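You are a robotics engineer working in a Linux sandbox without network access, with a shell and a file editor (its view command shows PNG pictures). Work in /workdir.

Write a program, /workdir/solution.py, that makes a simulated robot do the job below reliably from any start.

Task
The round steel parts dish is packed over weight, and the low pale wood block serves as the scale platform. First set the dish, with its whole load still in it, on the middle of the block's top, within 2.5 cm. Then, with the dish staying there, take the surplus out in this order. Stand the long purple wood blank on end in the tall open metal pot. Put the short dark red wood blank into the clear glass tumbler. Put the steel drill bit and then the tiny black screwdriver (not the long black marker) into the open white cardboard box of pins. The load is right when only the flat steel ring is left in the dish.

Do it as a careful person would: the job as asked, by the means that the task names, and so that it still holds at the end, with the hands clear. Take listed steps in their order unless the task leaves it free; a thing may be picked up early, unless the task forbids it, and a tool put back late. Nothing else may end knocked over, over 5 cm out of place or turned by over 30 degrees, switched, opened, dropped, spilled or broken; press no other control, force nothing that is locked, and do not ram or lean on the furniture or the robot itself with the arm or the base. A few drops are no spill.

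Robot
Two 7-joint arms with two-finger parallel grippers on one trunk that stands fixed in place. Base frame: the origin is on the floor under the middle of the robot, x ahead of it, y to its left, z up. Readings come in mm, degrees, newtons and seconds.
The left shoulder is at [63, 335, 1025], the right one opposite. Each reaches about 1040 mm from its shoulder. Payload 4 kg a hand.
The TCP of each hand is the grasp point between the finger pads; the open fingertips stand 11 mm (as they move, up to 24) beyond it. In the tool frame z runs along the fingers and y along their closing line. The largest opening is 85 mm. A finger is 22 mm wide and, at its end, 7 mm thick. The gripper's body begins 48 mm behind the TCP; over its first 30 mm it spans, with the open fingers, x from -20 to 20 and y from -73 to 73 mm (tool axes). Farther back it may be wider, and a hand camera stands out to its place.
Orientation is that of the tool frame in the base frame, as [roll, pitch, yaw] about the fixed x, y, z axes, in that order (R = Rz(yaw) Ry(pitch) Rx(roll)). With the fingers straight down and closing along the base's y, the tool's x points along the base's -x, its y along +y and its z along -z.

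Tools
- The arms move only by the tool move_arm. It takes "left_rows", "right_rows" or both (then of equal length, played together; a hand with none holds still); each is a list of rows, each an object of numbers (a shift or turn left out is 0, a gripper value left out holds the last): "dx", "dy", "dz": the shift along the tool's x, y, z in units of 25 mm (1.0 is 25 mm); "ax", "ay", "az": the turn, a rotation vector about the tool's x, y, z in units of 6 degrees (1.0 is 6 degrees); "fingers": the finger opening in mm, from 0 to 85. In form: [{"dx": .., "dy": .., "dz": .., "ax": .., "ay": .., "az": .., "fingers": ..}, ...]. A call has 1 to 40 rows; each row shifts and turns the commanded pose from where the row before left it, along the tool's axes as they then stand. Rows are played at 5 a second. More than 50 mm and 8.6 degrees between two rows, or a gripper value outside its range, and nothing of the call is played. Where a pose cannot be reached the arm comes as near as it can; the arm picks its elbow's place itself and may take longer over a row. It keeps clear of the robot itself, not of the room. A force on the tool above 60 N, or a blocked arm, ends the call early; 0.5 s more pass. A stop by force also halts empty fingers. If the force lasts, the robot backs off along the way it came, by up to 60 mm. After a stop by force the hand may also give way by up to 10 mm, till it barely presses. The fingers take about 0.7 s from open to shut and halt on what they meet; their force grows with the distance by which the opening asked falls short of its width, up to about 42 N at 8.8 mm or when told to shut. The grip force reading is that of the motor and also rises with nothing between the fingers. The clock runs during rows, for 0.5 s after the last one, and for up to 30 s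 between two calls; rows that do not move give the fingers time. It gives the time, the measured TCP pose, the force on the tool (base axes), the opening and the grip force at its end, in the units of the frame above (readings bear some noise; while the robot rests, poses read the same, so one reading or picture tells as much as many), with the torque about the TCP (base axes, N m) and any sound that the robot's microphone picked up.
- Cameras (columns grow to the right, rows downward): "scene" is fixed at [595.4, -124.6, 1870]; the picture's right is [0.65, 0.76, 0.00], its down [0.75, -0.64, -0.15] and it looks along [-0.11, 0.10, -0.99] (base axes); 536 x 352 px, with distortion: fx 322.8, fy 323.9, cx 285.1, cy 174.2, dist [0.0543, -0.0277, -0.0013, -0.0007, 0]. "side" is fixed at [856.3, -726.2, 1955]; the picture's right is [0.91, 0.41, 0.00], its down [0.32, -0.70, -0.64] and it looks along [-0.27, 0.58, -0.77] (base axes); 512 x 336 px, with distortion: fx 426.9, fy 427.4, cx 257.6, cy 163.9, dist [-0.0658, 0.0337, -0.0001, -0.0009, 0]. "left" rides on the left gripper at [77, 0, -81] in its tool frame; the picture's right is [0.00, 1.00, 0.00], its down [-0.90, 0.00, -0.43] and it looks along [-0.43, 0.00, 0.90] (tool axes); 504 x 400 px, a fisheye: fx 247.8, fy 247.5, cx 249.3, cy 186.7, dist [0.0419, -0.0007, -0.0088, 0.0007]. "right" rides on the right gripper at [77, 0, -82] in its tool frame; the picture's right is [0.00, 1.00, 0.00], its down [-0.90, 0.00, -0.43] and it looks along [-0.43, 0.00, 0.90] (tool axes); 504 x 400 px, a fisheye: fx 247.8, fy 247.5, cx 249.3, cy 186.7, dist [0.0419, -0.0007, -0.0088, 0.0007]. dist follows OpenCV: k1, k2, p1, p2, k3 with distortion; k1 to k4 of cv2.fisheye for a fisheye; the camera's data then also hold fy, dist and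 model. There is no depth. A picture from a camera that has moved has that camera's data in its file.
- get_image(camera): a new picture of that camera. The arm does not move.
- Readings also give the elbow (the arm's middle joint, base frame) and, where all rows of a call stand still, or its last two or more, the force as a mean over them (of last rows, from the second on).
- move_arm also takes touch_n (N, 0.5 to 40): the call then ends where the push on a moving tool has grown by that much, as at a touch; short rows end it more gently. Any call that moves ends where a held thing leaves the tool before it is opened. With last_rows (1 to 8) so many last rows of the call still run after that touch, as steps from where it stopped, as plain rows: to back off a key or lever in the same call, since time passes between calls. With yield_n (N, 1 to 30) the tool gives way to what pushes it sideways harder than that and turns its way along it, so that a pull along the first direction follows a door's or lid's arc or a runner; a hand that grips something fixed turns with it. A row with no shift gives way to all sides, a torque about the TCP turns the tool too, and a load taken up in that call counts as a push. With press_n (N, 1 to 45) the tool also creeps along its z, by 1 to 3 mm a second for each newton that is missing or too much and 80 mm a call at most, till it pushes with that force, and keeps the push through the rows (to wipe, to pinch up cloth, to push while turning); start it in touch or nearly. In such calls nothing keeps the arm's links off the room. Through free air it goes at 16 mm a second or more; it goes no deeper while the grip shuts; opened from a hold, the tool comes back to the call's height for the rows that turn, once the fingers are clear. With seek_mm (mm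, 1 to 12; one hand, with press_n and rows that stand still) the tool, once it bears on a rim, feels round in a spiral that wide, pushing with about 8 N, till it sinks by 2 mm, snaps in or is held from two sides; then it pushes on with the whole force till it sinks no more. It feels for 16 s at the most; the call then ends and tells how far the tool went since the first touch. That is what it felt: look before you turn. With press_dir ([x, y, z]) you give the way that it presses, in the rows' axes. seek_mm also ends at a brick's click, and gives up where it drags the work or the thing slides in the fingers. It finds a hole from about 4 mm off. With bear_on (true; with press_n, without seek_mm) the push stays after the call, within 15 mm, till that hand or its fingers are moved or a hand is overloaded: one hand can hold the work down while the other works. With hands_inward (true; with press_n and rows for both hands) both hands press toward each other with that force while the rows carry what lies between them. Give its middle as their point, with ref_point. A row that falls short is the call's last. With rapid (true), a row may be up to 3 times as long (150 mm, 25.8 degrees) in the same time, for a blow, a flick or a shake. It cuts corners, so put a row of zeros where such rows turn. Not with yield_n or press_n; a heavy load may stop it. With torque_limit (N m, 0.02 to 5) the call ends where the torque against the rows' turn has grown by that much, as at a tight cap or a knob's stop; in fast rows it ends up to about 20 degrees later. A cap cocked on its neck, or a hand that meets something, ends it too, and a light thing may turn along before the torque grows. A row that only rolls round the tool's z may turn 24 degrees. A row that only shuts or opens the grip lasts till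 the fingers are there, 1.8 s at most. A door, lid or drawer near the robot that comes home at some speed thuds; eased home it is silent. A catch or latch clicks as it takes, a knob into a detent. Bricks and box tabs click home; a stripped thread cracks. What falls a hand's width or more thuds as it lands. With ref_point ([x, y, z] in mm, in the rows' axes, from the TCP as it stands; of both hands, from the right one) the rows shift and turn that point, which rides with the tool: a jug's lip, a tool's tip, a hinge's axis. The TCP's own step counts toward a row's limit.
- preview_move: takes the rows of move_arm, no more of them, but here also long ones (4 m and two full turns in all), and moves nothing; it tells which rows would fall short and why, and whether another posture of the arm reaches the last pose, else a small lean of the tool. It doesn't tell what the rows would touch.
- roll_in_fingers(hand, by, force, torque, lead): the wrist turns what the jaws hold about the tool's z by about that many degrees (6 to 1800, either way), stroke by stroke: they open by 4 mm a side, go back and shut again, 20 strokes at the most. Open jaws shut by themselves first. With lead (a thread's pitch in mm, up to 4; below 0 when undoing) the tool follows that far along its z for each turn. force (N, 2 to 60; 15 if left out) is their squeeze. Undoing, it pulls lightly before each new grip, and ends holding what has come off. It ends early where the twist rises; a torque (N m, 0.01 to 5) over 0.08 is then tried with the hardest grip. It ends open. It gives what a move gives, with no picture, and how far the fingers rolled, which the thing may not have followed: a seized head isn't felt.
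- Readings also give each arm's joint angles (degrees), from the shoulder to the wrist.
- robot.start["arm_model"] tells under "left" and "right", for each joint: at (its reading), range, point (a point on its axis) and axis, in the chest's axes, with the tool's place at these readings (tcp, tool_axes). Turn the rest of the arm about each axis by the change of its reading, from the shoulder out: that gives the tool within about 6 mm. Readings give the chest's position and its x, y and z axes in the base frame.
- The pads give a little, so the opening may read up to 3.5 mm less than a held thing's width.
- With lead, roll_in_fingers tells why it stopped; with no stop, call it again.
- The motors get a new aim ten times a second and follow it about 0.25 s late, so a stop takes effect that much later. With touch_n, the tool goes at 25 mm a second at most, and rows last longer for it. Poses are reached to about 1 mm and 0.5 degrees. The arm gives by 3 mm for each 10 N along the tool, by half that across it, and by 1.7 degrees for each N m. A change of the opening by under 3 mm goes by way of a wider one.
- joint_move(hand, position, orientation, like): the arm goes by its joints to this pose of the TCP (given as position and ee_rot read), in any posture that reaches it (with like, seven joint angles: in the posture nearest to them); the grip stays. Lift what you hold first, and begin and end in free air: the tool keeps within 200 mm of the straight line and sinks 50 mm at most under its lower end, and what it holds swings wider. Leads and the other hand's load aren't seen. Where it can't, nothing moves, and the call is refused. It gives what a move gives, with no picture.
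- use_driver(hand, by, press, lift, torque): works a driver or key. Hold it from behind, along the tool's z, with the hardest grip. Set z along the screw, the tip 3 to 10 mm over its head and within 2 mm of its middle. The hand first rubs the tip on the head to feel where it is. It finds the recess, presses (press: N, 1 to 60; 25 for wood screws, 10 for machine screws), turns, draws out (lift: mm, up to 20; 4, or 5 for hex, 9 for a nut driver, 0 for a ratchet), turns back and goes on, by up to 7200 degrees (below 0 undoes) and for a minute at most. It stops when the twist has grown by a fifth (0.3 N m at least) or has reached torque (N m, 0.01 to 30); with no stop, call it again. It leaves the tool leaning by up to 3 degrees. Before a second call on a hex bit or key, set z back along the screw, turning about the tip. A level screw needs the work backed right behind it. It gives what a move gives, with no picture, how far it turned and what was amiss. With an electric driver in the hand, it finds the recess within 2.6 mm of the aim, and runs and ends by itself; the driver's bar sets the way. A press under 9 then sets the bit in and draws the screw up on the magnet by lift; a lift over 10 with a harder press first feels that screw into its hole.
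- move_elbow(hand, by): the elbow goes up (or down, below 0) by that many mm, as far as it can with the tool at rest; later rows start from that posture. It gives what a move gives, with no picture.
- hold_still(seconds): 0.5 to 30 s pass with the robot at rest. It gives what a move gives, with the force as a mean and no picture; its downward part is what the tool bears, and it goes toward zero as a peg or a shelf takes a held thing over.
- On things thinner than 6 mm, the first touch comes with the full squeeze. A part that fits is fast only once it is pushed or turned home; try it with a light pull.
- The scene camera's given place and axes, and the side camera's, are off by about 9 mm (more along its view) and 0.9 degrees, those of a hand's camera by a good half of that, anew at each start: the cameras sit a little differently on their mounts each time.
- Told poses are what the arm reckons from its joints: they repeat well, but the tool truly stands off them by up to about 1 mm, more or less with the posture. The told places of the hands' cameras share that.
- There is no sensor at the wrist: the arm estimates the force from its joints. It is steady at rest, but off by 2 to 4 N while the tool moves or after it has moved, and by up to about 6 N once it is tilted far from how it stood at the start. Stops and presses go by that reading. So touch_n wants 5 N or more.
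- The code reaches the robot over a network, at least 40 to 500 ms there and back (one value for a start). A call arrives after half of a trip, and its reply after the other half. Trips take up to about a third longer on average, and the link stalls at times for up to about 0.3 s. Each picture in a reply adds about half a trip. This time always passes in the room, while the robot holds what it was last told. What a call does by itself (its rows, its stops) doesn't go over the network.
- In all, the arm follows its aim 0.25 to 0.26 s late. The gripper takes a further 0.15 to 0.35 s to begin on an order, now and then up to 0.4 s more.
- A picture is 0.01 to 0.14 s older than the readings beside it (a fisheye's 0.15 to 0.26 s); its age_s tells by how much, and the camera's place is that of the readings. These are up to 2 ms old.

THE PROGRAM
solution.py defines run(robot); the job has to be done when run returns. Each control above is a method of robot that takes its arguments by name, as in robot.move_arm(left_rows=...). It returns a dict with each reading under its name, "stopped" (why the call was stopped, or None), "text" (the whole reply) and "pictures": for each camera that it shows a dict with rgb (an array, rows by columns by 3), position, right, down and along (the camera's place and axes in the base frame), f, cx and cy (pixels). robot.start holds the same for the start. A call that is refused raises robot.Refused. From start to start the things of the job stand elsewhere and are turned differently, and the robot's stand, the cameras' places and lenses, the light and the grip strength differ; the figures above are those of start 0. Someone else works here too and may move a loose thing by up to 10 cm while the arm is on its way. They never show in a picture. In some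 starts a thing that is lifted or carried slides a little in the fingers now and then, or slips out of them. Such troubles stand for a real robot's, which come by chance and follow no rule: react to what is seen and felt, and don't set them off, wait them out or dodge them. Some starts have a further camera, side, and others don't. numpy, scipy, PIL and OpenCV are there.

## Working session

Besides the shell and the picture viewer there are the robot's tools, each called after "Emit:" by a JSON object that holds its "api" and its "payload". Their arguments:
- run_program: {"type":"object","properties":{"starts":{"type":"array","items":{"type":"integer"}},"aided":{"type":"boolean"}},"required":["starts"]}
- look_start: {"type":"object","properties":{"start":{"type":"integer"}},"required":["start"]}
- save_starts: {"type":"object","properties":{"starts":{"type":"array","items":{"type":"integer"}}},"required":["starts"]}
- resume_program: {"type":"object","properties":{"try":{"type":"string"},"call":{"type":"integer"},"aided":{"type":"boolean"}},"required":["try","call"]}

Start 0 reads:
t: 0.0
left_position: [325.4, 188.9, 1231.8]
left_ee_rot: [180.0, 0.0, 180.0]
left_force: [0.0, 0.0, 0.0]
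left_ft_torque: [0.0, 0.0, 0.0]
left_gripper_width: 85.1
left_grasp_force: 0.1
left_joint angles: [31.8, 0.0, 4.1, 72.3, 0.0, 107.7, 152.3]
left_elbow: [63.1, 334.1, 1446.0]
right_position: [352.5, -130.8, 1216.4]
right_ee_rot: [180.0, 0.0, -180.0]
right_force: [0.0, 0.0, 0.0]
right_ft_torque: [0.0, 0.0, 0.0]
right_gripper_width: 85.1
right_grasp_force: 0.0
right_joint angles: [31.1, 7.1, -3.6, 67.5, 0.4, 105.5, 145.5]
right_elbow: [106.8, -307.9, 1442.1]
chest position: [0.1, -0.1, 1024.8]
chest axes: [[1.0, -0.0002, 0.0], [0.0002, 1.0, 0.0], [0.0, 0.0, 1.0]]
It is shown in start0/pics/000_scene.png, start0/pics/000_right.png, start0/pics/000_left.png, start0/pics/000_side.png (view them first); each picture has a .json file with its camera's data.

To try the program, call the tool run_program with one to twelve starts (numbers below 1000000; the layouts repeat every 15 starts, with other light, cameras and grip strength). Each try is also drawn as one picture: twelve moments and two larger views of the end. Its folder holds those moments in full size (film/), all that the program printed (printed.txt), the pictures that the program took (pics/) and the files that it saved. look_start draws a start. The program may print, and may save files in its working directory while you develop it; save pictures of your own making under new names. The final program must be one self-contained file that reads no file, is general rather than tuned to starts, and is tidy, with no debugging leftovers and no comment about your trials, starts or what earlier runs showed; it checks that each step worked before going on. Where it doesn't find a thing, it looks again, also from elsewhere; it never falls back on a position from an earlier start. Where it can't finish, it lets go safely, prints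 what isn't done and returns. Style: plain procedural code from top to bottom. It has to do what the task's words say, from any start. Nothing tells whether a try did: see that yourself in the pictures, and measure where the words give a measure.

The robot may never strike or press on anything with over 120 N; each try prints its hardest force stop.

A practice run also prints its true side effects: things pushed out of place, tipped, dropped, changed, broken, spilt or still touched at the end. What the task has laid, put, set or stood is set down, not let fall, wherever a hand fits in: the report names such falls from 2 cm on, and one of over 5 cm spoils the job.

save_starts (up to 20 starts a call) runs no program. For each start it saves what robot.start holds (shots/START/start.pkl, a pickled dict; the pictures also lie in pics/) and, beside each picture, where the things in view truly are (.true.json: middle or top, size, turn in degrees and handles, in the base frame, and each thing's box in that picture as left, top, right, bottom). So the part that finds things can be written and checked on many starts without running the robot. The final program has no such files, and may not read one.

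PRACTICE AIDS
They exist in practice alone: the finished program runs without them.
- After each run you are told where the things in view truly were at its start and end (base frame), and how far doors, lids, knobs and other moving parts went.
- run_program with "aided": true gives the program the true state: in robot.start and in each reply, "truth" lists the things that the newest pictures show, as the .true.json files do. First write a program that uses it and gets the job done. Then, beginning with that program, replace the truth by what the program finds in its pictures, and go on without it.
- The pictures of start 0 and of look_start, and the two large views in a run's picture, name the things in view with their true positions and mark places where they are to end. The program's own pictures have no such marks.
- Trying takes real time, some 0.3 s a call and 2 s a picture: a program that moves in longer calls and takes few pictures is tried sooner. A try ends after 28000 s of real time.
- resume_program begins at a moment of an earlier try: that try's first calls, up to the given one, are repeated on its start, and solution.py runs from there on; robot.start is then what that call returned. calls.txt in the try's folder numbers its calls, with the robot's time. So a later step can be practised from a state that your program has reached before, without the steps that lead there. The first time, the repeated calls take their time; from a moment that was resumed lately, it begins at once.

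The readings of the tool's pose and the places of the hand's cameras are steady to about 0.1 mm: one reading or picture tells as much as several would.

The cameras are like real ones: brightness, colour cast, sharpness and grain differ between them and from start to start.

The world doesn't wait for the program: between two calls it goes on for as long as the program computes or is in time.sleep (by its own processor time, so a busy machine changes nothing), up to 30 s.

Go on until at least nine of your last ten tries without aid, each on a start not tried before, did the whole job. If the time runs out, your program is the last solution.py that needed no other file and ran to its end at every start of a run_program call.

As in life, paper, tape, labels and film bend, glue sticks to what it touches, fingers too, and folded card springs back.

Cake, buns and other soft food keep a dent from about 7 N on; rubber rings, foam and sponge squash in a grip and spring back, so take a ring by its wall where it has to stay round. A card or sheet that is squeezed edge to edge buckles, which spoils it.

```bash
cd /workdir; ls -laR . | head -50; cat start0/pics/*.json; nproc; free -g; python3 -V; pip list 2>/dev/null
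```

```text
.:
total 16
drwxr-xr-x  4 agent agent 4096 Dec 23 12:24 .
drwxr-xr-x 22 root  root  4096 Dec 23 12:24 ..
drwxr-xr-x  2 agent agent 4096 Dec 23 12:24 pics
drwxr-xr-x  3 agent agent 4096 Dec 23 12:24 start0

./pics:
total 8
drwxr-xr-x 2 agent agent 4096 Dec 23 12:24 .
drwxr-xr-x 4 agent agent 4096 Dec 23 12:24 ..

./start0:
total 12
drwxr-xr-x 3 agent agent 4096 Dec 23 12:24 .
drwxr-xr-x 4 agent agent 4096 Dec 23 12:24 ..
drwxr-xr-x 2 agent agent 4096 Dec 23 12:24 pics

./start0/pics:
total 1256
drwxr-xr-x 2 agent agent   4096 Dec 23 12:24 .
drwxr-xr-x 3 agent agent   4096 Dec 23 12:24 ..
-rw-r--r-- 1 agent agent    270 Jan  1  1970 000_left.json
-rw-r--r-- 1 agent agent 310760 Jan  1  1970 000_left.png
-rw-r--r-- 1 agent agent    271 Jan  1  1970 000_right.json
-rw-r--r-- 1 agent agent 292020 Jan  1  1970 000_right.png
-rw-r--r-- 1 agent agent    276 Jan  1  1970 000_scene.json
-rw-r--r-- 1 agent agent 337946 Jan  1  1970 000_scene.png
-rw-r--r-- 1 agent agent    276 Jan  1  1970 000_side.json
-rw-r--r-- 1 agent agent 314632 Jan  1  1970 000_side.png
{"position": [248.2, 188.7, 1313.6], "right": [-0.0007, 1.0, 0.0002], "down": [0.9025, 0.0007, 0.4306], "along": [0.4306, 0.0004, -0.9025], "f": 247.8, "cx": 249.3, "cy": 186.7, "fy": 247.5, "dist": [0.0419, -0.0007, -0.0088, 0.0007], "model": "fisheye", "age_s": 0.229}{"position": [274.9, -131.2, 1297.5], "right": [-0.0005, 1.0, 0.0002], "down": [0.9032, 0.0003, 0.4293], "along": [0.4293, 0.0004, -0.9032], "f": 247.8, "cx": 249.3, "cy": 186.7, "fy": 247.5, "dist": [0.0419, -0.0007, -0.0088, 0.0007], "model": "fisheye", "age_s": 0.177}{"position": [595.4, -124.6, 1870.0], "right": [0.6497, 0.7602, 0.0], "down": [0.7514, -0.6422, -0.1512], "along": [-0.1149, 0.0982, -0.9885], "f": 322.8, "cx": 285.1, "cy": 174.2,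 "fy": 323.9, "dist": [0.0543, -0.0277, -0.0013, -0.0007, 0], "model": "radial", "age_s": 0.096}{"position": [856.3, -726.2, 1955.0], "right": [0.9105, 0.4134, 0.0], "down": [0.3169, -0.6979, -0.6422], "along": [-0.2655, 0.5848, -0.7665], "f": 426.9, "cx": 257.6, "cy": 163.9, "fy": 427.4, "dist": [-0.0658, 0.0337, -0.0001, -0.0009, 0], "model": "radial", "age_s": 0.075}2
               total        used        free      shared  buff/cache   available
Mem:               3           0           3           0           0           3
Swap:              0           0           0
Python 3.13.15
```

View /workdir/start0/pics/000_scene.png

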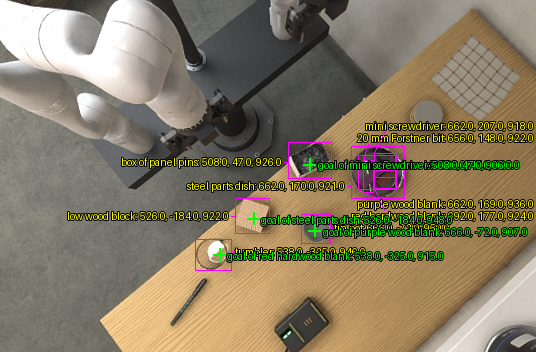

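View /workdir/start0/pics/000_side.png

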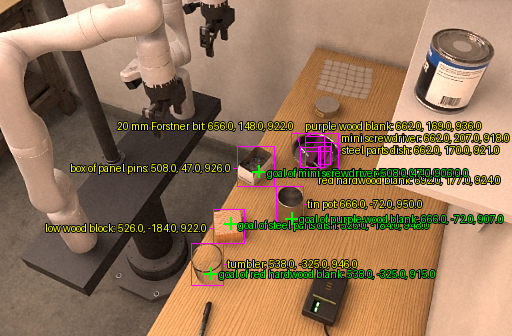

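View /workdir/start0/pics/000_left.png

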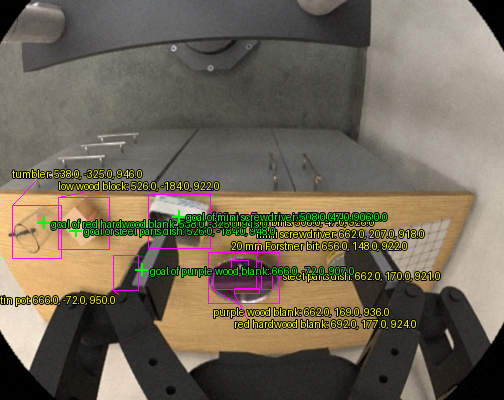

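View /workdir/start0/pics/000_right.png

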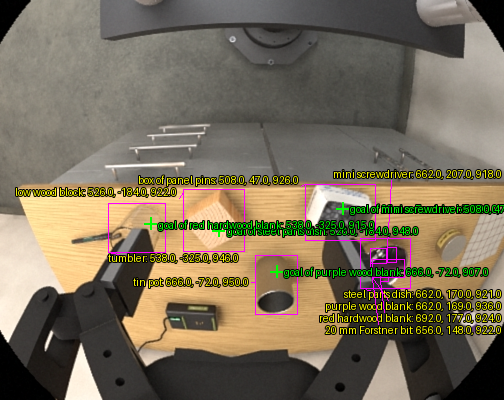

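Emit:
{"api": "save_starts", "payload": {"starts": [0,1,2,3,4,5,6,7,8,9,10,11,12,13,14]}}

```text
shots/0: start.pkl, pics/000_scene.true.json, pics/000_right.true.json, pics/000_left.true.json, pics/000_side.true.json
shots/1: start.pkl, pics/000_scene.true.json, pics/000_right.true.json, pics/000_left.true.json, pics/000_side.true.json
shots/2: start.pkl, pics/000_scene.true.json, pics/000_right.true.json, pics/000_left.true.json, pics/000_side.true.json
shots/3: start.pkl, pics/000_scene.true.json, pics/000_right.true.json, pics/000_left.true.json, pics/000_side.true.json
shots/4: start.pkl, pics/000_scene.true.json, pics/000_right.true.json, pics/000_left.true.json, pics/000_side.true.json
shots/5: start.pkl, pics/000_scene.true.json, pics/000_right.true.json, pics/000_left.true.json, pics/000_side.true.json
shots/6: start.pkl, pics/000_scene.true.json, pics/000_right.true.json, pics/000_left.true.json, pics/000_side.true.json
shots/7: start.pkl, pics/000_scene.true.json, pics/000_right.true.json, pics/000_left.true.json, pics/000_side.true.json
shots/8: start.pkl, pics/000_scene.true.json, pics/000_right.true.json, pics/000_left.true.json, pics/000_side.true.json
shots/9: start.pkl, pics/000_scene.true.json, pics/000_right.true.json, pics/000_left.true.json, pics/000_side.true.json
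shots/10: start.pkl, pics/000_scene.true.json, pics/000_right.true.json, pics/000_left.true.json, pics/000_side.true.json
shots/11: start.pkl, pics/000_scene.true.json, pics/000_right.true.json, pics/000_left.true.json, pics/000_side.true.json
shots/12: start.pkl, pics/000_scene.true.json, pics/000_right.true.json, pics/000_left.true.json, pics/000_side.true.json
shots/13: start.pkl, pics/000_scene.true.json, pics/000_right.true.json, pics/000_left.true.json, pics/000_side.true.json
shots/14: start.pkl, pics/000_scene.true.json, pics/000_right.true.json, pics/000_left.true.json, pics/000_side.true.json
```

```bash
cd /workdir; cat > dev/mont.py <<'E'
import pickle,sys,numpy as np,cv2
ims=[]
for s in range(15):
    d=pickle.load(open(f'shots/{s}/start.pkl','rb'))
    im=d['pictures']['scene']['rgb'][...,::-1].copy()
    c=np.zeros((400,600,3),np.uint8); h,w=im.shape[:2]; c[:min(h,400),:min(w,600)]=im[:400,:600]
    cv2.putText(c,str(s),(5,25),0,0.8,(0,255,255),2)
    ims.append(c)
ims.append(ims[0]*0);ims.append(ims[0]*0);ims.append(ims[0]*0)
for k in range(2):
    cv2.imwrite(f'viz/m{k}.png',np.vstack([np.hstack(ims[k*9+3*i:k*9+3*i+3]) for i in range(3 if k==0 else 2)]))
E
python3 dev/mont.py
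```

```text
(no output)
```

```bash
cd /workdir; sed -i "s/for n,t in T.items(): print.*/for n,t in T.items():\n        if n in ('steel parts dish','low wood block','tin pot','tumbler','box of panel pins') or 'size' not in t or s in (3,4,9,14): print('   ',n,[v for k,v in t.items() if k not in('name','box')])/" dev/dump.py; python3 dev/dump.py | tail -n +19
```

```text
== start 3 [314.6, 571.0, 1191.2] [349.3, -139.3, 1191.0] [-0.0, 0.0, 1024.9] {'scene': ((352, 536, 3), 330.9, [600.7, 326.9, 2064.5]), 'side': ((336, 512, 3), 426.9, [108.0, -600.2, 2091.8])} (400, 504, 3) 247.8 fisheye
    steel parts dish [[662.0, 120.0, 921.0], [150.0, 146.0, 42.0], -90.0, 0, [900.0, 942.0]]
    low wood block [[672.0, -270.0, 922.0], [76.0, 76.0, 45.0], 139.0, 0, [900.0, 945.0]]
    purple wood blank [[662.0, 119.0, 936.0], [127.0, 22.0, 21.0], -90.0, 84, [920.0, 952.0]]
    tin pot [[938.0, -80.0, 950.0], [72.0, 72.0, 100.0], 67.0, 0, [900.0, 1000.0]]
    red hardwood blank [[692.0, 127.0, 924.0], [56.0, 22.0, 21.0], -91.0, 0, [914.0, 935.0]]
    tumbler [[521.0, -194.0, 946.0], [80.0, 78.0, 92.0], 8.0, 0, [900.0, 992.0]]
    20 mm Forstner bit [[656.0, 98.0, 922.0], [20.0, 20.0, 91.0], -109.0, 94, [907.0, 937.0]]
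    box of panel pins [[732.0, -90.0, 926.0], [112.0, 72.0, 52.0], -51.0, 0, [900.0, 952.0]]
    mini screwdriver [[662.0, 157.0, 918.0], [9.0, 9.0, 88.0], -87.0, 91, [912.0, 924.0]]
    cotton rag [[645.0, 558.0, 901.0], [[751.0, 472.0, 901.0], [730.0, 668.0, 901.0], [532.0, 647.0, 901.0], [554.0, 451.0, 901.0]], 902.0, [[532.0, 647.0, 901.0], [554.0, 451.0, 901.0], [751.0, 472.0, 901.0], [730.0, 668.0, 901.0]], 1.0]
== start 4 [375.4, 265.3, 1191.1] [355.9, -122.5, 1190.5] [-0.1, -0.1, 1024.6] {'scene': ((352, 536, 3), 473.0, [565.9, 188.1, 1911.9]), 'side': ((336, 512, 3), 426.9, [639.9, -765.7, 2037.0])} (400, 504, 3) 247.8 fisheye
    steel parts dish [[662.0, 170.0, 921.0], [150.0, 146.0, 42.0], -90.0, 0, [900.0, 942.0]]
    low wood block [[616.0, -8.0, 922.0], [76.0, 76.0, 45.0], 158.0, 0, [900.0, 945.0]]
    purple wood blank [[662.0, 169.0, 936.0], [127.0, 22.0, 21.0], -90.0, 84, [920.0, 952.0]]
    tin pot [[943.0, 31.0, 950.0], [72.0, 72.0, 100.0], -146.0, 0, [900.0, 1000.0]]
    red hardwood blank [[692.0, 177.0, 924.0], [56.0, 22.0, 21.0], -91.0, 0, [914.0, 935.0]]
    tumbler [[543.0, -249.0, 946.0], [80.0, 78.0, 92.0], -124.0, 0, [900.0, 992.0]]
    20 mm Forstner bit [[656.0, 148.0, 922.0], [20.0, 20.0, 91.0], -109.0, 94, [907.0, 937.0]]
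    box of panel pins [[509.0, 202.0, 926.0], [112.0, 72.0, 52.0], 77.0, 0, [900.0, 952.0]]
    mini screwdriver [[662.0, 207.0, 918.0], [9.0, 9.0, 88.0], -87.0, 91, [912.0, 924.0]]
    wax tin lid [[632.0, 400.0, 931.0], [87.0, 85.0, 10.0], -90.0, 0, [926.0, 936.0]]
    wax tin [[632.0, 400.0, 916.0], [80.0, 80.0, 33.0], -90.0, 0, [900.0, 933.0]]
    opener plate [[662.0, 170.0, 915.0], [39.0, 37.0, 2.0], -91.0, 0, [914.0, 916.0]]
== start 5 [345.6, 148.4, 1190.6] [352.8, -132.2, 1191.3] [-0.0, 0.1, 1024.8] {'scene': ((352, 536, 3), 488.0, [567.5, -54.2, 1881.2]), 'side': ((336, 512, 3), 414.0, [590.9, -643.2, 1607.1])} (400, 504, 3) 247.8 fisheye
    steel parts dish [[612.0, 120.0, 921.0], [150.0, 146.0, 42.0], -90.0, 0, [900.0, 942.0]]
    low wood block [[491.0, -180.0, 922.0], [76.0, 76.0, 45.0], 89.0, 0, [900.0, 945.0]]
    tin pot [[896.0, 82.0, 950.0], [72.0, 72.0, 100.0], -166.0, 0, [900.0, 1000.0]]
    tumbler [[677.0, -228.0, 946.0], [80.0, 78.0, 92.0], 2.0, 0, [900.0, 992.0]]
    box of panel pins [[549.0, -59.0, 926.0], [112.0, 72.0, 52.0], 67.0, 0, [900.0, 952.0]]
== start 6 [332.1, 177.2, 1190.4] [355.3, -123.2, 1190.9] [-0.0, 0.2, 1024.7] {'scene': ((352, 536, 3), 451.5, [674.1, 130.1, 1876.3]), 'side': ((336, 512, 3), 411.3, [826.7, 594.3, 1526.5])} (400, 504, 3) 247.8 fisheye
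    steel parts dish [[662.0, 170.0, 921.0], [150.0, 146.0, 42.0], -90.0, 0, [900.0, 942.0]]
    low wood block [[551.0, -130.0, 922.0], [76.0, 76.0, 45.0], 126.0, 0, [900.0, 945.0]]
    tin pot [[845.0, -130.0, 950.0], [72.0, 72.0, 100.0], 117.0, 0, [900.0, 1000.0]]
    tumbler [[518.0, -318.0, 946.0], [80.0, 78.0, 92.0], -161.0, 0, [900.0, 992.0]]
    box of panel pins [[629.0, 33.0, 926.0], [112.0, 72.0, 52.0], 10.0, 0, [900.0, 952.0]]
== start 7 [322.6, 193.0, 1226.6] [367.5, -81.8, 1190.3] [-0.1, 0.1, 1024.8] {'scene': ((352, 536, 3), 344.6, [712.7, 12.7, 1911.4]), 'side': ((336, 512, 3), 426.9, [600.5, -696.8, 1545.1])} (400, 504, 3) 247.8 fisheye
    steel parts dish [[662.0, 170.0, 921.0], [150.0, 146.0, 42.0], -90.0, 0, [900.0, 942.0]]
    low wood block [[526.0, -83.0, 922.0], [76.0, 76.0, 45.0], 115.0, 0, [900.0, 945.0]]
    tin pot [[914.0, -12.0, 950.0], [72.0, 72.0, 100.0], 90.0, 0, [900.0, 1000.0]]
    tumbler [[699.0, -202.0, 946.0], [80.0, 78.0, 92.0], 159.0, 0, [900.0, 992.0]]
    box of panel pins [[633.0, -8.0, 926.0], [112.0, 72.0, 52.0], 92.0, 0, [900.0, 952.0]]
== start 8 [379.9, 259.2, 1191.2] [365.5, -87.0, 1190.8] [0.1, 0.1, 1024.7] {'scene': ((352, 536, 3), 463.3, [427.2, 131.8, 1847.2]), 'side': ((336, 512, 3), 417.9, [628.6, -482.2, 1689.1])} (400, 504, 3) 247.8 fisheye
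    steel parts dish [[662.0, 170.0, 921.0], [150.0, 146.0, 42.0], -90.0, 0, [900.0, 942.0]]
    low wood block [[566.0, -111.0, 922.0], [76.0, 76.0, 45.0], -107.0, 0, [900.0, 945.0]]
    tin pot [[908.0, 221.0, 950.0], [72.0, 72.0, 100.0], -105.0, 0, [900.0, 1000.0]]
    tumbler [[699.0, -124.0, 946.0], [80.0, 78.0, 92.0], 21.0, 0, [900.0, 992.0]]
    box of panel pins [[570.0, 25.0, 926.0], [112.0, 72.0, 52.0], 167.0, 0, [900.0, 952.0]]
== start 9 [337.4, 168.1, 1213.3] [361.2, -105.8, 1190.7] [0.1, 0.0, 1024.9] {'scene': ((352, 536, 3), 296.4, [597.0, 29.9, 1919.0]), 'side': ((336, 512, 3), 291.3, [669.2, -721.7, 1685.0])} (400, 504, 3) 247.8 fisheye
    steel parts dish [[662.0, 170.0, 921.0], [150.0, 146.0, 42.0], -90.0, 0, [900.0, 942.0]]
    low wood block [[692.0, -94.0, 922.0], [76.0, 76.0, 45.0], 69.0, 0, [900.0, 945.0]]
    purple wood blank [[662.0, 169.0, 936.0], [127.0, 22.0, 21.0], -90.0, 84, [920.0, 952.0]]
    tin pot [[821.0, 21.0, 950.0], [72.0, 72.0, 100.0], -17.0, 0, [900.0, 1000.0]]
    red hardwood blank [[692.0, 177.0, 924.0], [56.0, 22.0, 21.0], -91.0, 0, [914.0, 935.0]]
    tumbler [[692.0, -444.0, 946.0], [80.0, 78.0, 92.0], -17.0, 0, [900.0, 992.0]]
    20 mm Forstner bit [[656.0, 148.0, 922.0], [20.0, 20.0, 91.0], -109.0, 94, [907.0, 937.0]]
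    box of panel pins [[539.0, 13.0, 926.0], [112.0, 72.0, 52.0], 131.0, 0, [900.0, 952.0]]
    mini screwdriver [[662.0, 207.0, 918.0], [9.0, 9.0, 88.0], -87.0, 91, [912.0, 924.0]]
    opener plate [[662.0, 170.0, 915.0], [39.0, 37.0, 2.0], -91.0, 0, [914.0, 916.0]]
== start 10 [322.6, 194.1, 1231.9] [343.9, -152.1, 1190.9] [-0.0, 0.1, 1024.7] {'scene': ((352, 536, 3), 267.3, [648.6, -170.4, 1912.4]), 'side': ((336, 512, 3), 426.2, [533.0, 622.0, 1531.6])} (400, 504, 3) 247.8 fisheye
    steel parts dish [[662.0, 170.0, 921.0], [150.0, 146.0, 42.0], -90.0, 0, [900.0, 942.0]]
    low wood block [[681.0, -183.0, 922.0], [76.0, 76.0, 45.0], -96.0, 0, [900.0, 945.0]]
    tin pot [[778.0, -89.0, 950.0], [72.0, 72.0, 100.0], 93.0, 0, [900.0, 1000.0]]
    tumbler [[702.0, -363.0, 946.0], [80.0, 78.0, 92.0], 147.0, 0, [900.0, 992.0]]
    box of panel pins [[547.0, 7.0, 926.0], [112.0, 72.0, 52.0], 155.0, 0, [900.0, 952.0]]
== start 11 [340.3, 160.3, 1191.0] [362.3, -101.4, 1191.2] [-0.1, -0.2, 1024.8] {'scene': ((352, 536, 3), 481.3, [598.7, 228.4, 1866.1]), 'side': ((336, 512, 3), 364.6, [857.2, -688.0, 1580.4])} (400, 504, 3) 247.8 fisheye
    steel parts dish [[612.0, 170.0, 921.0], [150.0, 146.0, 42.0], -90.0, 0, [900.0, 942.0]]
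    low wood block [[567.0, -301.0, 922.0], [76.0, 76.0, 45.0], -51.0, 0, [900.0, 945.0]]
    tin pot [[884.0, 30.0, 950.0], [72.0, 72.0, 100.0], -35.0, 0, [900.0, 1000.0]]
    tumbler [[687.0, -83.0, 946.0], [80.0, 78.0, 92.0], 64.0, 0, [900.0, 992.0]]
    box of panel pins [[529.0, -149.0, 926.0], [112.0, 72.0, 52.0], -129.0, 0, [900.0, 952.0]]
== start 12 [347.2, 143.0, 1190.9] [340.9, -158.5, 1213.9] [0.1, 0.1, 1024.9] {'scene': ((352, 536, 3), 395.9, [644.1, -134.0, 1854.1]), 'side': ((336, 512, 3), 387.8, [640.6, 519.8, 1552.5])} (400, 504, 3) 247.8 fisheye
    steel parts dish [[612.0, 120.0, 921.0], [150.0, 146.0, 42.0], -90.0, 0, [900.0, 942.0]]
    low wood block [[468.0, -333.0, 922.0], [76.0, 76.0, 45.0], -36.0, 0, [900.0, 945.0]]
    tin pot [[684.0, -171.0, 950.0], [72.0, 72.0, 100.0], 34.0, 0, [900.0, 1000.0]]
    tumbler [[556.0, -202.0, 946.0], [80.0, 78.0, 92.0], -18.0, 0, [900.0, 992.0]]
    box of panel pins [[524.0, -80.0, 926.0], [112.0, 72.0, 52.0], 153.0, 0, [900.0, 952.0]]
== start 13 [301.8, 583.2, 1191.0] [356.6, -120.0, 1232.6] [-0.0, -0.0, 1025.0] {'scene': ((352, 536, 3), 401.3, [656.7, 122.8, 2123.4]), 'side': ((336, 512, 3), 268.3, [830.8, -727.1, 1755.3])} (400, 504, 3) 247.8 fisheye
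    steel parts dish [[712.0, 170.0, 921.0], [150.0, 146.0, 42.0], -90.0, 0, [900.0, 942.0]]
    low wood block [[608.0, -133.0, 922.0], [76.0, 76.0, 45.0], -81.0, 0, [900.0, 945.0]]
    tin pot [[864.0, 90.0, 950.0], [72.0, 72.0, 100.0], 24.0, 0, [900.0, 1000.0]]
    tumbler [[754.0, -420.0, 946.0], [80.0, 78.0, 92.0], 151.0, 0, [900.0, 992.0]]
    box of panel pins [[771.0, -80.0, 926.0], [112.0, 72.0, 52.0], 149.0, 0, [900.0, 952.0]]
== start 14 [297.4, 587.5, 1191.6] [344.4, -151.7, 1190.8] [0.1, 0.1, 1024.8] {'scene': ((352, 536, 3), 439.7, [621.0, 191.6, 2033.3]), 'side': ((336, 512, 3), 282.2, [843.9, -502.3, 1722.9])} (400, 504, 3) 247.8 fisheye
    steel parts dish [[612.0, 170.0, 921.0], [150.0, 146.0, 42.0], -90.0, 0, [900.0, 942.0]]
    low wood block [[662.0, -244.0, 922.0], [76.0, 76.0, 45.0], -100.0, 0, [900.0, 945.0]]
    purple wood blank [[612.0, 169.0, 936.0], [127.0, 22.0, 21.0], -90.0, 84, [920.0, 952.0]]
    tin pot [[745.0, -4.0, 950.0], [72.0, 72.0, 100.0], 106.0, 0, [900.0, 1000.0]]
    red hardwood blank [[642.0, 177.0, 924.0], [56.0, 22.0, 21.0], -91.0, 0, [914.0, 935.0]]
    tumbler [[480.0, -264.0, 946.0], [80.0, 78.0, 92.0], -90.0, 0, [900.0, 992.0]]
    20 mm Forstner bit [[606.0, 148.0, 922.0], [20.0, 20.0, 91.0], -109.0, 94, [907.0, 937.0]]
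    box of panel pins [[608.0, 7.0, 926.0], [112.0, 72.0, 52.0], 133.0, 0, [900.0, 952.0]]
    mini screwdriver [[612.0, 207.0, 918.0], [9.0, 9.0, 88.0], -87.0, 91, [912.0, 924.0]]
    cotton rag [[595.0, 608.0, 901.0], [[701.0, 522.0, 901.0], [680.0, 718.0, 901.0], [482.0, 697.0, 901.0], [504.0, 501.0, 901.0]], 902.0, [[482.0, 697.0, 901.0], [504.0, 501.0, 901.0], [701.0, 522.0, 901.0], [680.0, 718.0, 901.0]], 1.0]
    wax tin lid [[582.0, 400.0, 931.0], [87.0, 85.0, 10.0], -90.0, 0, [926.0, 936.0]]
    black marker cap [[532.0, -424.0, 907.0], [16.0, 14.0, 52.0], -167.0, 90, [897.0, 916.0]]
    wax tin [[582.0, 400.0, 916.0], [80.0, 80.0, 33.0], -90.0, 0, [900.0, 933.0]]
```

View /workdir/viz/m0.png

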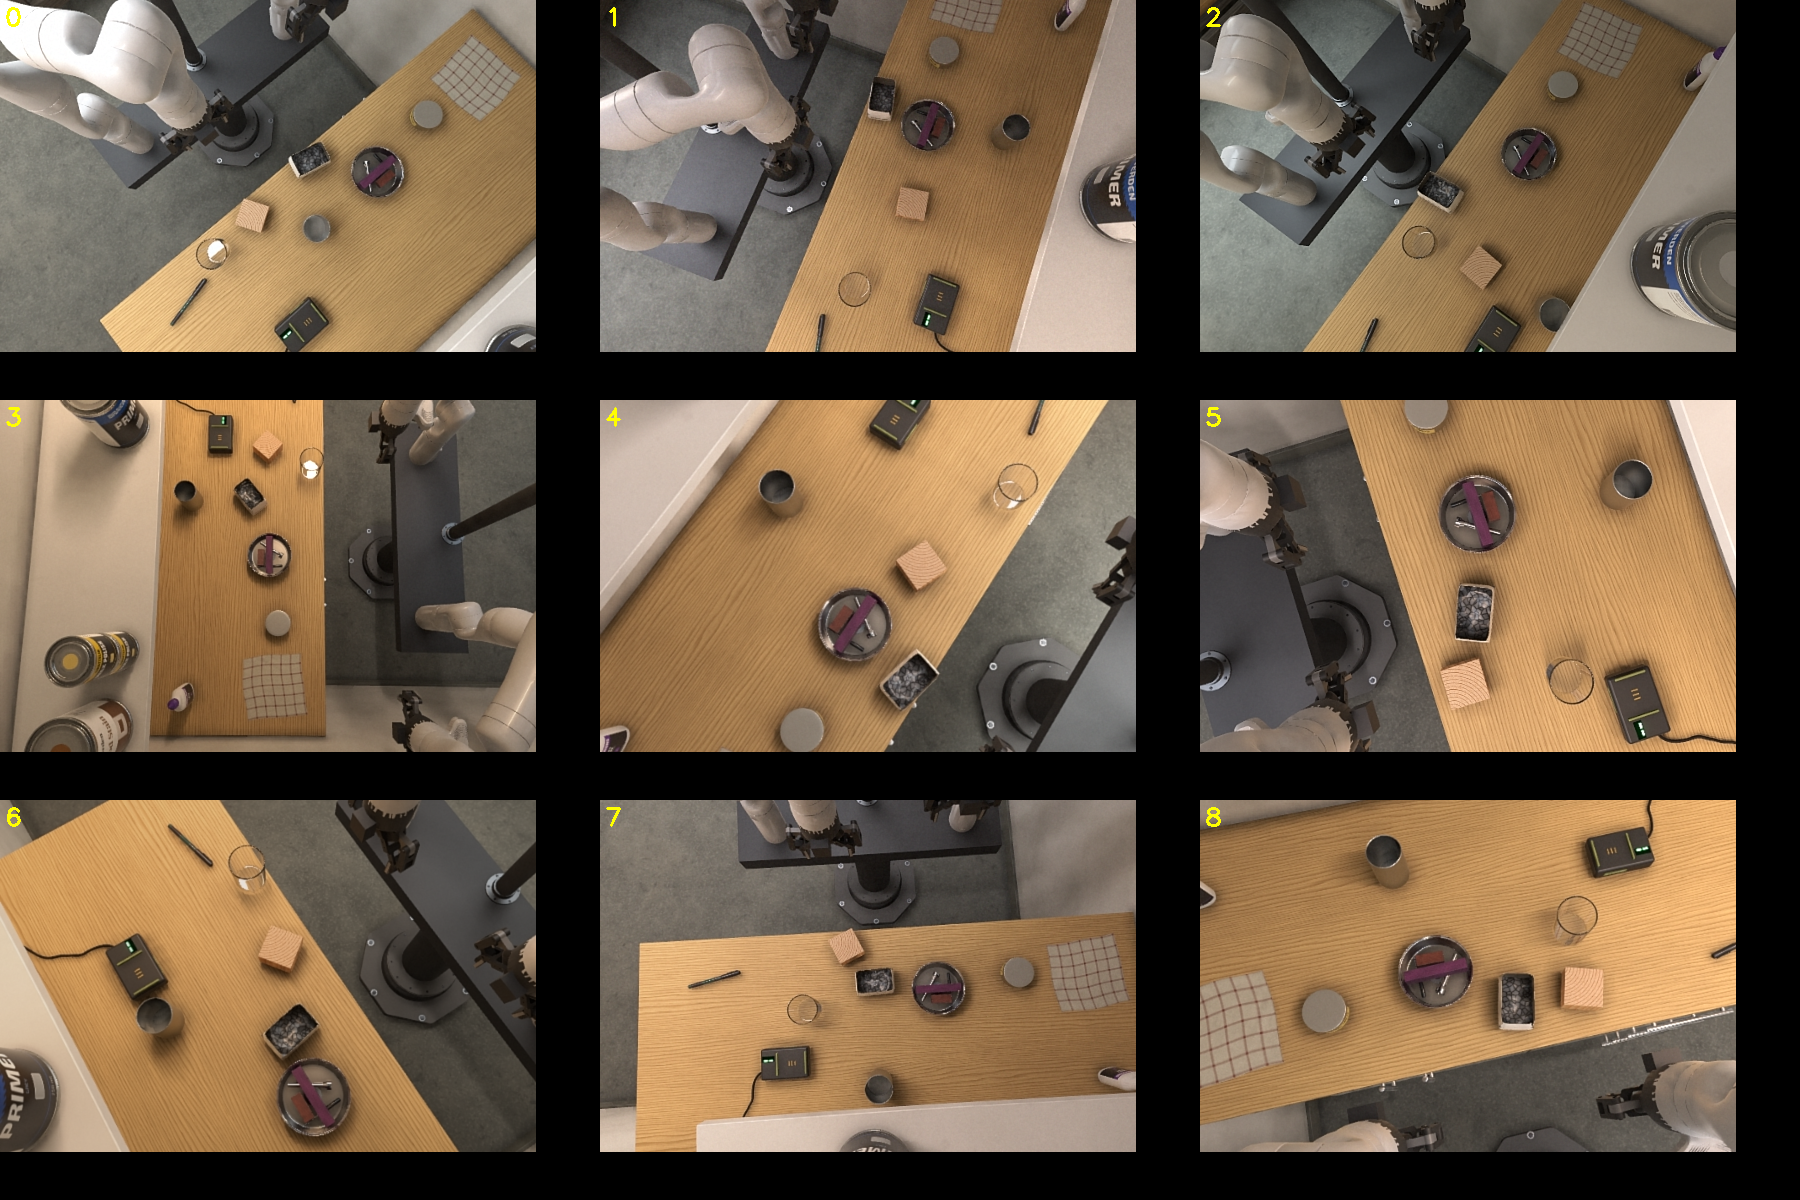

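View /workdir/viz/m1.png

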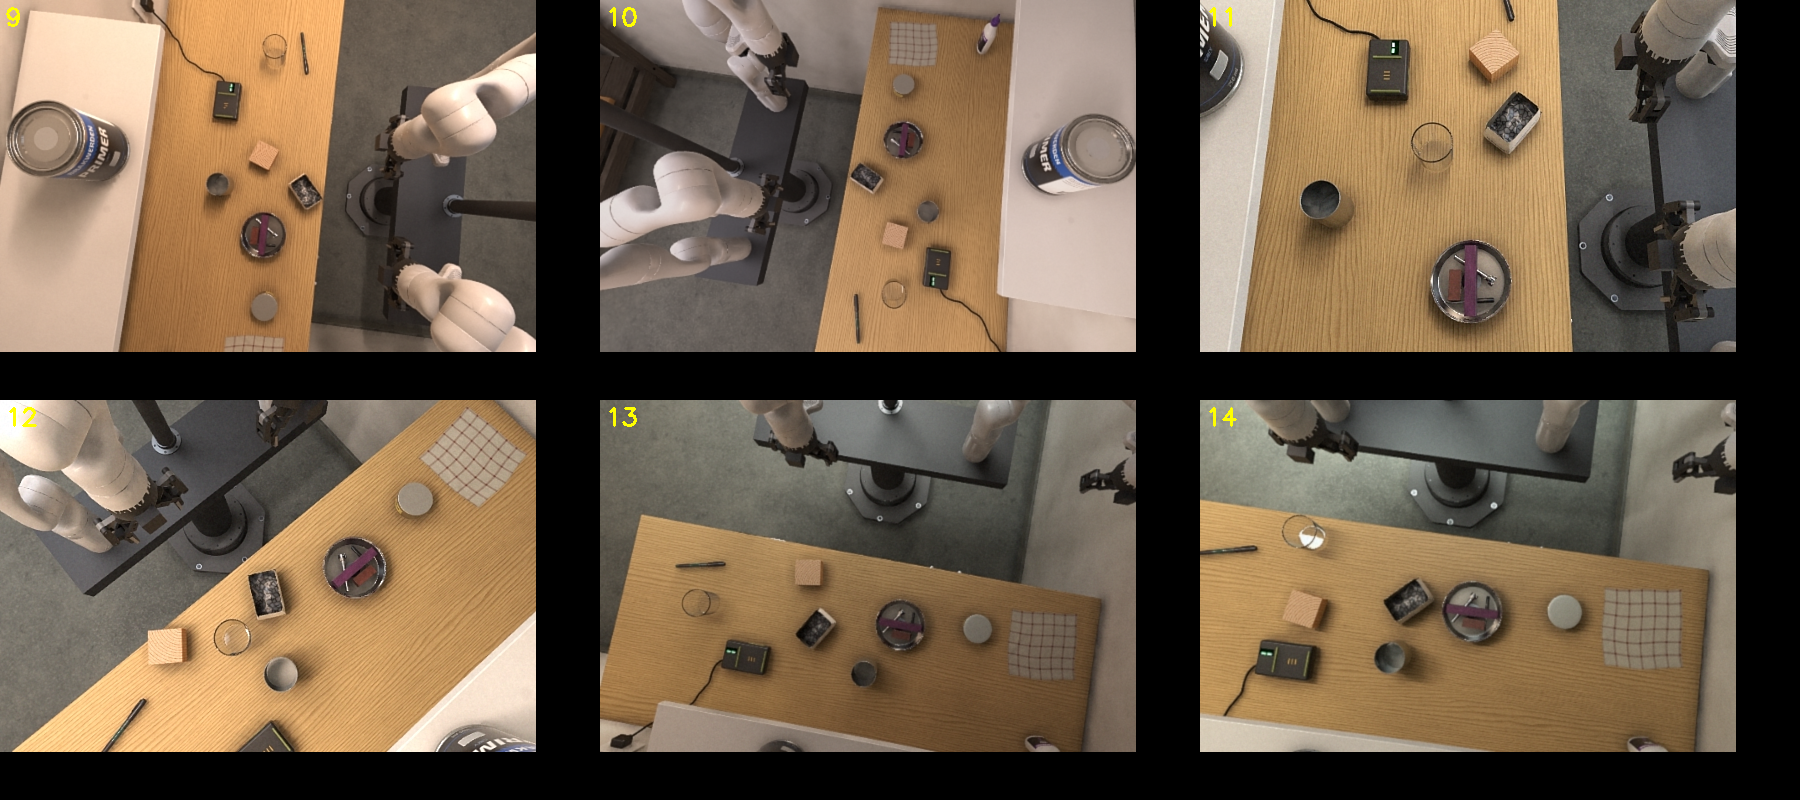

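```bash
cd /workdir; cat > dev/lib0.py <<'E'
import numpy as np, pickle, cv2
from scipy.spatial.transform import Rotation as Rot
S={}
def pose(h):
    r=S['r']
    return np.array(r[h+'_position'],float), Rot.from_euler('xyz',r[h+'_ee_rot'],degrees=True).as_matrix()
def rows_to(p,R,p1,R1,step=40,ang=8,fingers=None):
    rv=Rot.from_matrix(R.T@R1).as_rotvec()
    n=max(1,int(np.ceil(np.linalg.norm(p1-p)/step)),int(np.ceil(np.degrees(np.linalg.norm(rv))/ang)))
    rows=[];Rc=R.copy()
    for i in range(n):
        d=Rc.T@(p1-p)/n/25; a=np.degrees(rv)/n/6
        row=dict(dx=d[0],dy=d[1],dz=d[2],ax=a[0],ay=a[1],az=a[2])
        row={k:float(v) for k,v in row.items()}
        if fingers is not None: row['fingers']=float(fingers)
        rows.append(row); Rc=Rc@Rot.from_rotvec(rv/n).as_matrix()
    return rows
def go(robot,h,p1,R1=None,step=40,ang=8,fingers=None,verbose=False,**kw):
    p,R=pose(h)
    if R1 is None: R1=R
    p1=np.array(p1,float)
    rows=rows_to(p,R,p1,R1,step,ang,fingers)
    while rows:
        r=robot.move_arm(**{h+'_rows':rows[:40]},**kw); rows=rows[40:]
        S['r']={**S['r'],**r}
        if r['stopped']: break
    p,R=pose(h)
    print('go',h,np.round(p1),'err',np.round(p-p1,1),round(np.degrees(Rot.from_matrix(R.T@R1).magnitude()),1),'stopped',r['stopped'],'t',r['t'],'pics',list(r.get('pictures',{})),'F',r[h+'_force'],r[h+'_ft_torque'],'w',r[h+'_gripper_width'],r[h+'_grasp_force'],r[h+'_joint angles'])
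    if verbose: print(r['text'])
    return r
def grip(robot,h,w,n=1):
    r=robot.move_arm(**{h+'_rows':[dict(fingers=float(w))]*n}); S['r']={**S['r'],**r}
    print('grip',h,w,r[h+'_gripper_width'],r[h+'_grasp_force'],r[h+'_force'],r['t'],r['stopped'])
    return r
def tool(az,tilt,roll=0):
    """z leans by tilt from straight down towards azimuth az; at roll 0 the camera is on the near side"""
    base=np.diag([-1.,1,-1])
    return Rot.from_euler('z',az,degrees=True).as_matrix()@Rot.from_euler('y',-tilt,degrees=True).as_matrix()@base@Rot.from_euler('z',roll,degrees=True).as_matrix()
def save(name,r):
    pickle.dump(r,open(name+'.pkl','wb'))
def truth(r,name):
    for t in r.get('truth',[]):
        if t['name']==name: return t
E
cat dev/lib0.py > solution.py; cat >> solution.py <<'E'
def run(robot):
    S['r']=robot.start
    print(type(robot.start.get('truth')), robot.start.get('truth'))
    h='left'
    r=go(robot,h,[560,170,1100],tool(0,0),verbose=True); save('a',r)
    r=robot.get_image(camera='left'); print(r['text']); save('a2',r)
    r=go(robot,h,[662,170,1010],tool(0,0)); save('b',r)
    r=go(robot,h,[662,170,1010],tool(0,-10,90)); save('c',r)
    r=go(robot,h,[662,170,1010],tool(0,25,0)); save('d',r)
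    r=go(robot,h,[662,260,1010],tool(-80,25,0)); save('e',r)
    r=go(robot,h,[662,290,960],tool(-80,45,0)); save('f',r)
    r=go(robot,h,[600,250,1100],tool(0,0,0));
    r=go(robot,h,[508,47,1020],tool(0,0,0)); save('g',r)
    r=go(robot,h,[400,300,1150],tool(0,0,0));
    h='right'
    r=go(robot,h,[526,-184,1040],tool(0,0)); save('h',r)
    r=go(robot,h,[538,-325,1040],tool(0,0)); save('i',r)
    r=go(robot,h,[666,-72,1060],tool(0,0)); save('j',r)
    r=go(robot,h,[500,-200,1150],tool(0,30,180)); save('k',r)
    r=go(robot,h,[600,-200,1150],tool(0,80,180)); save('l',r)
    print(robot.preview_move(right_rows=[dict(dz=20.0)])['text'])
    print(robot.preview_move(right_rows=[dict(dz=2.0)]))
E
```

```text
(no output)
```

Emit:
{"api": "run_program", "payload": {"starts": [0], "aided": true}}

```text
start 0: the program ran to its end; ended at 34 s after 17 calls; force stops 0; side effects: none; picture: runs/002_start0/film.png
truly, at the start (base frame, mm): steel parts dish middle [662.0, 170.0, 921.0], turned -90.0 degrees; low wood block middle [526.0, -184.0, 922.0], turned 122.0 degrees; purple wood blank middle [662.0, 169.0, 936.0], turned -90.0 degrees; tin pot middle [666.0, -72.0, 950.0], turned 108.0 degrees; red hardwood blank middle [692.0, 177.0, 924.0], turned -91.0 degrees; tumbler middle [538.0, -325.0, 946.0], turned 100.0 degrees; 20 mm Forstner bit middle [656.0, 148.0, 922.0], turned -109.0 degrees; box of panel pins middle [508.0, 47.0, 926.0], turned -102.0 degrees; mini screwdriver middle [662.0, 207.0, 918.0], turned -87.0 degrees
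truly, at the end (base frame, mm): steel parts dish middle [662.0, 170.0, 921.0], turned -90.0 degrees; low wood block middle [526.0, -184.0, 922.0], turned 122.0 degrees; purple wood blank middle [662.0, 169.0, 936.0], turned -90.0 degrees; tin pot middle [666.0, -72.0, 950.0], turned 108.0 degrees; red hardwood blank middle [692.0, 177.0, 924.0], turned -91.0 degrees; tumbler middle [538.0, -325.0, 946.0], turned 100.0 degrees; 20 mm Forstner bit middle [656.0, 148.0, 922.0], turned -109.0 degrees; box of panel pins middle [508.0, 47.0, 926.0], turned -102.0 degrees; mini screwdriver middle [662.0, 207.0, 918.0], turned -87.0 degrees; black marker cap middle [582.0, -424.0, 907.0], turned -167.0 degrees; wax tin lid middle [632.0, 400.0, 931.0], turned -90.0 degrees; battery charger middle [842.0, -270.0, 920.0], turned -90.0 degrees; wax tin middle [632.0, 400.0, 916.0], turned -90.0 degrees; opener plate middle [662.0, 170.0, 915.0], turned -91.0 degrees; black marker middle [596.0, -483.0, 906.0], turned -167.0 degrees; top tool unit drawer middle [709.0, -360.0, 779.0], slid to 0.0 (shut 0.0, open 475.0)
truly, parts that move: top tool unit drawer slides from 0 (shut) to 475 (open) mm: 0 at the start, 0 to 0 on the way, 0 at the end
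reaches the last pose from here)
{'stopped': None, 'text': 'every row is in reach', 'every row is in reach': '', 'truth': [{'name': 'steel parts dish', 'centre': [662.0, 170.0, 921.0], 'size': [150.0, 146.0, 42.0], 'yaw': -90.0, 'tilt': 0, 'foot_top_z': [900.0, 942.0]}, {'name': 'low wood block', 'centre': [526.0, -184.0, 922.0], 'size': [76.0, 76.0, 45.0], 'yaw': 122.0, 'tilt': 0, 'foot_top_z': [900.0, 945.0]}, {'name': 'purple wood blank', 'centre': [662.0, 169.0, 936.0], 'size': [127.0, 22.0, 21.0], 'yaw': -90.0, 'tilt': 84, 'foot_top_z': [920.0, 952.0]}, {'name': 'tin pot', 'centre': [666.0, -72.0, 950.0], 'size': [72.0, 72.0, 100.0], 'yaw': 108.0, 'tilt': 0, 'foot_top_z': [900.0, 1000.0]}, {'name': 'red hardwood blank', 'centre': [692.0, 177.0, 924.0], 'size': [56.0, 22.0, 21.0], 'yaw': -91.0, 'tilt': 0, 'foot_top_z': [914.0, 935.0]}, {'name': 'tumbler', 'centre': [538.0, -325.0, 946.0], 'size': [80.0, 78.0, 92.0], 'yaw': 100.0, 'tilt': 0, 'foot_top_z': [900.0, 992.0]}, {'name': '20 mm Forstner bit', 'centre': [656.0, 148.0, 922.0], 'size': [20.0, 20.0, 91.0], 'yaw': -109.0, 'tilt': 94, 'foot_top_z': [907.0, 937.0]}, {'name': 'box of panel pins', 'centre': [508.0, 47.0, 926.0], 'size': [112.0, 72.0, 52.0], 'yaw': -102.0, 'tilt': 0, 'foot_top_z': [900.0, 952.0]}, {'name': 'mini screwdriver', 'centre': [662.0, 207.0, 918.0], 'size': [9.0, 9.0, 88.0], 'yaw': -87.0, 'tilt': 91, 'foot_top_z': [912.0, 924.0]}, {'name': 'black marker cap', 'centre': [582.0, -424.0, 907.0], 'size': [16.0, 14.0, 52.0], 'yaw': -167.0, 'tilt': 90, 'foot_top_z': [897.0, 916.0]}, {'name': 'wax tin lid', 'centre': [632.0, 400.0, 931.0], 'size': [87.0, 85.0, 10.0], 'yaw': -90.0, 'tilt': 0, 'foot_top_z': [926.0, 936.0]}, {'name': 'battery charger', 'centre': [842.0, -270.0, 920.0], 'size': [130.0,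 85.0, 40.0], 'yaw': -90.0, 'tilt': 0, 'foot_top_z': [900.0, 940.0]}, {'name': 'wax tin', 'centre': [632.0, 400.0, 916.0], 'size': [80.0, 80.0, 33.0], 'yaw': -90.0, 'tilt': 0, 'foot_top_z': [900.0, 933.0]}, {'name': 'opener plate', 'centre': [662.0, 170.0, 915.0], 'size': [39.0, 37.0, 2.0], 'yaw': -91.0, 'tilt': 0, 'foot_top_z': [914.0, 916.0]}, {'name': 'black marker', 'centre': [596.0, -483.0, 906.0], 'size': [12.0, 12.0, 128.0], 'yaw': -167.0, 'tilt': 90, 'foot_top_z': [898.0, 914.0]}, {'name': 'top tool unit drawer', 'centre': [709.0, -360.0, 779.0], 'handles': [[464.0, -360.0, 797.0]], 'moves': 'slides', 'axis': [-1.0, 0.0, 0.0], 'now': 0.0, 'shut_open': [0.0, 475.0]}], 'pictures': {}}
```

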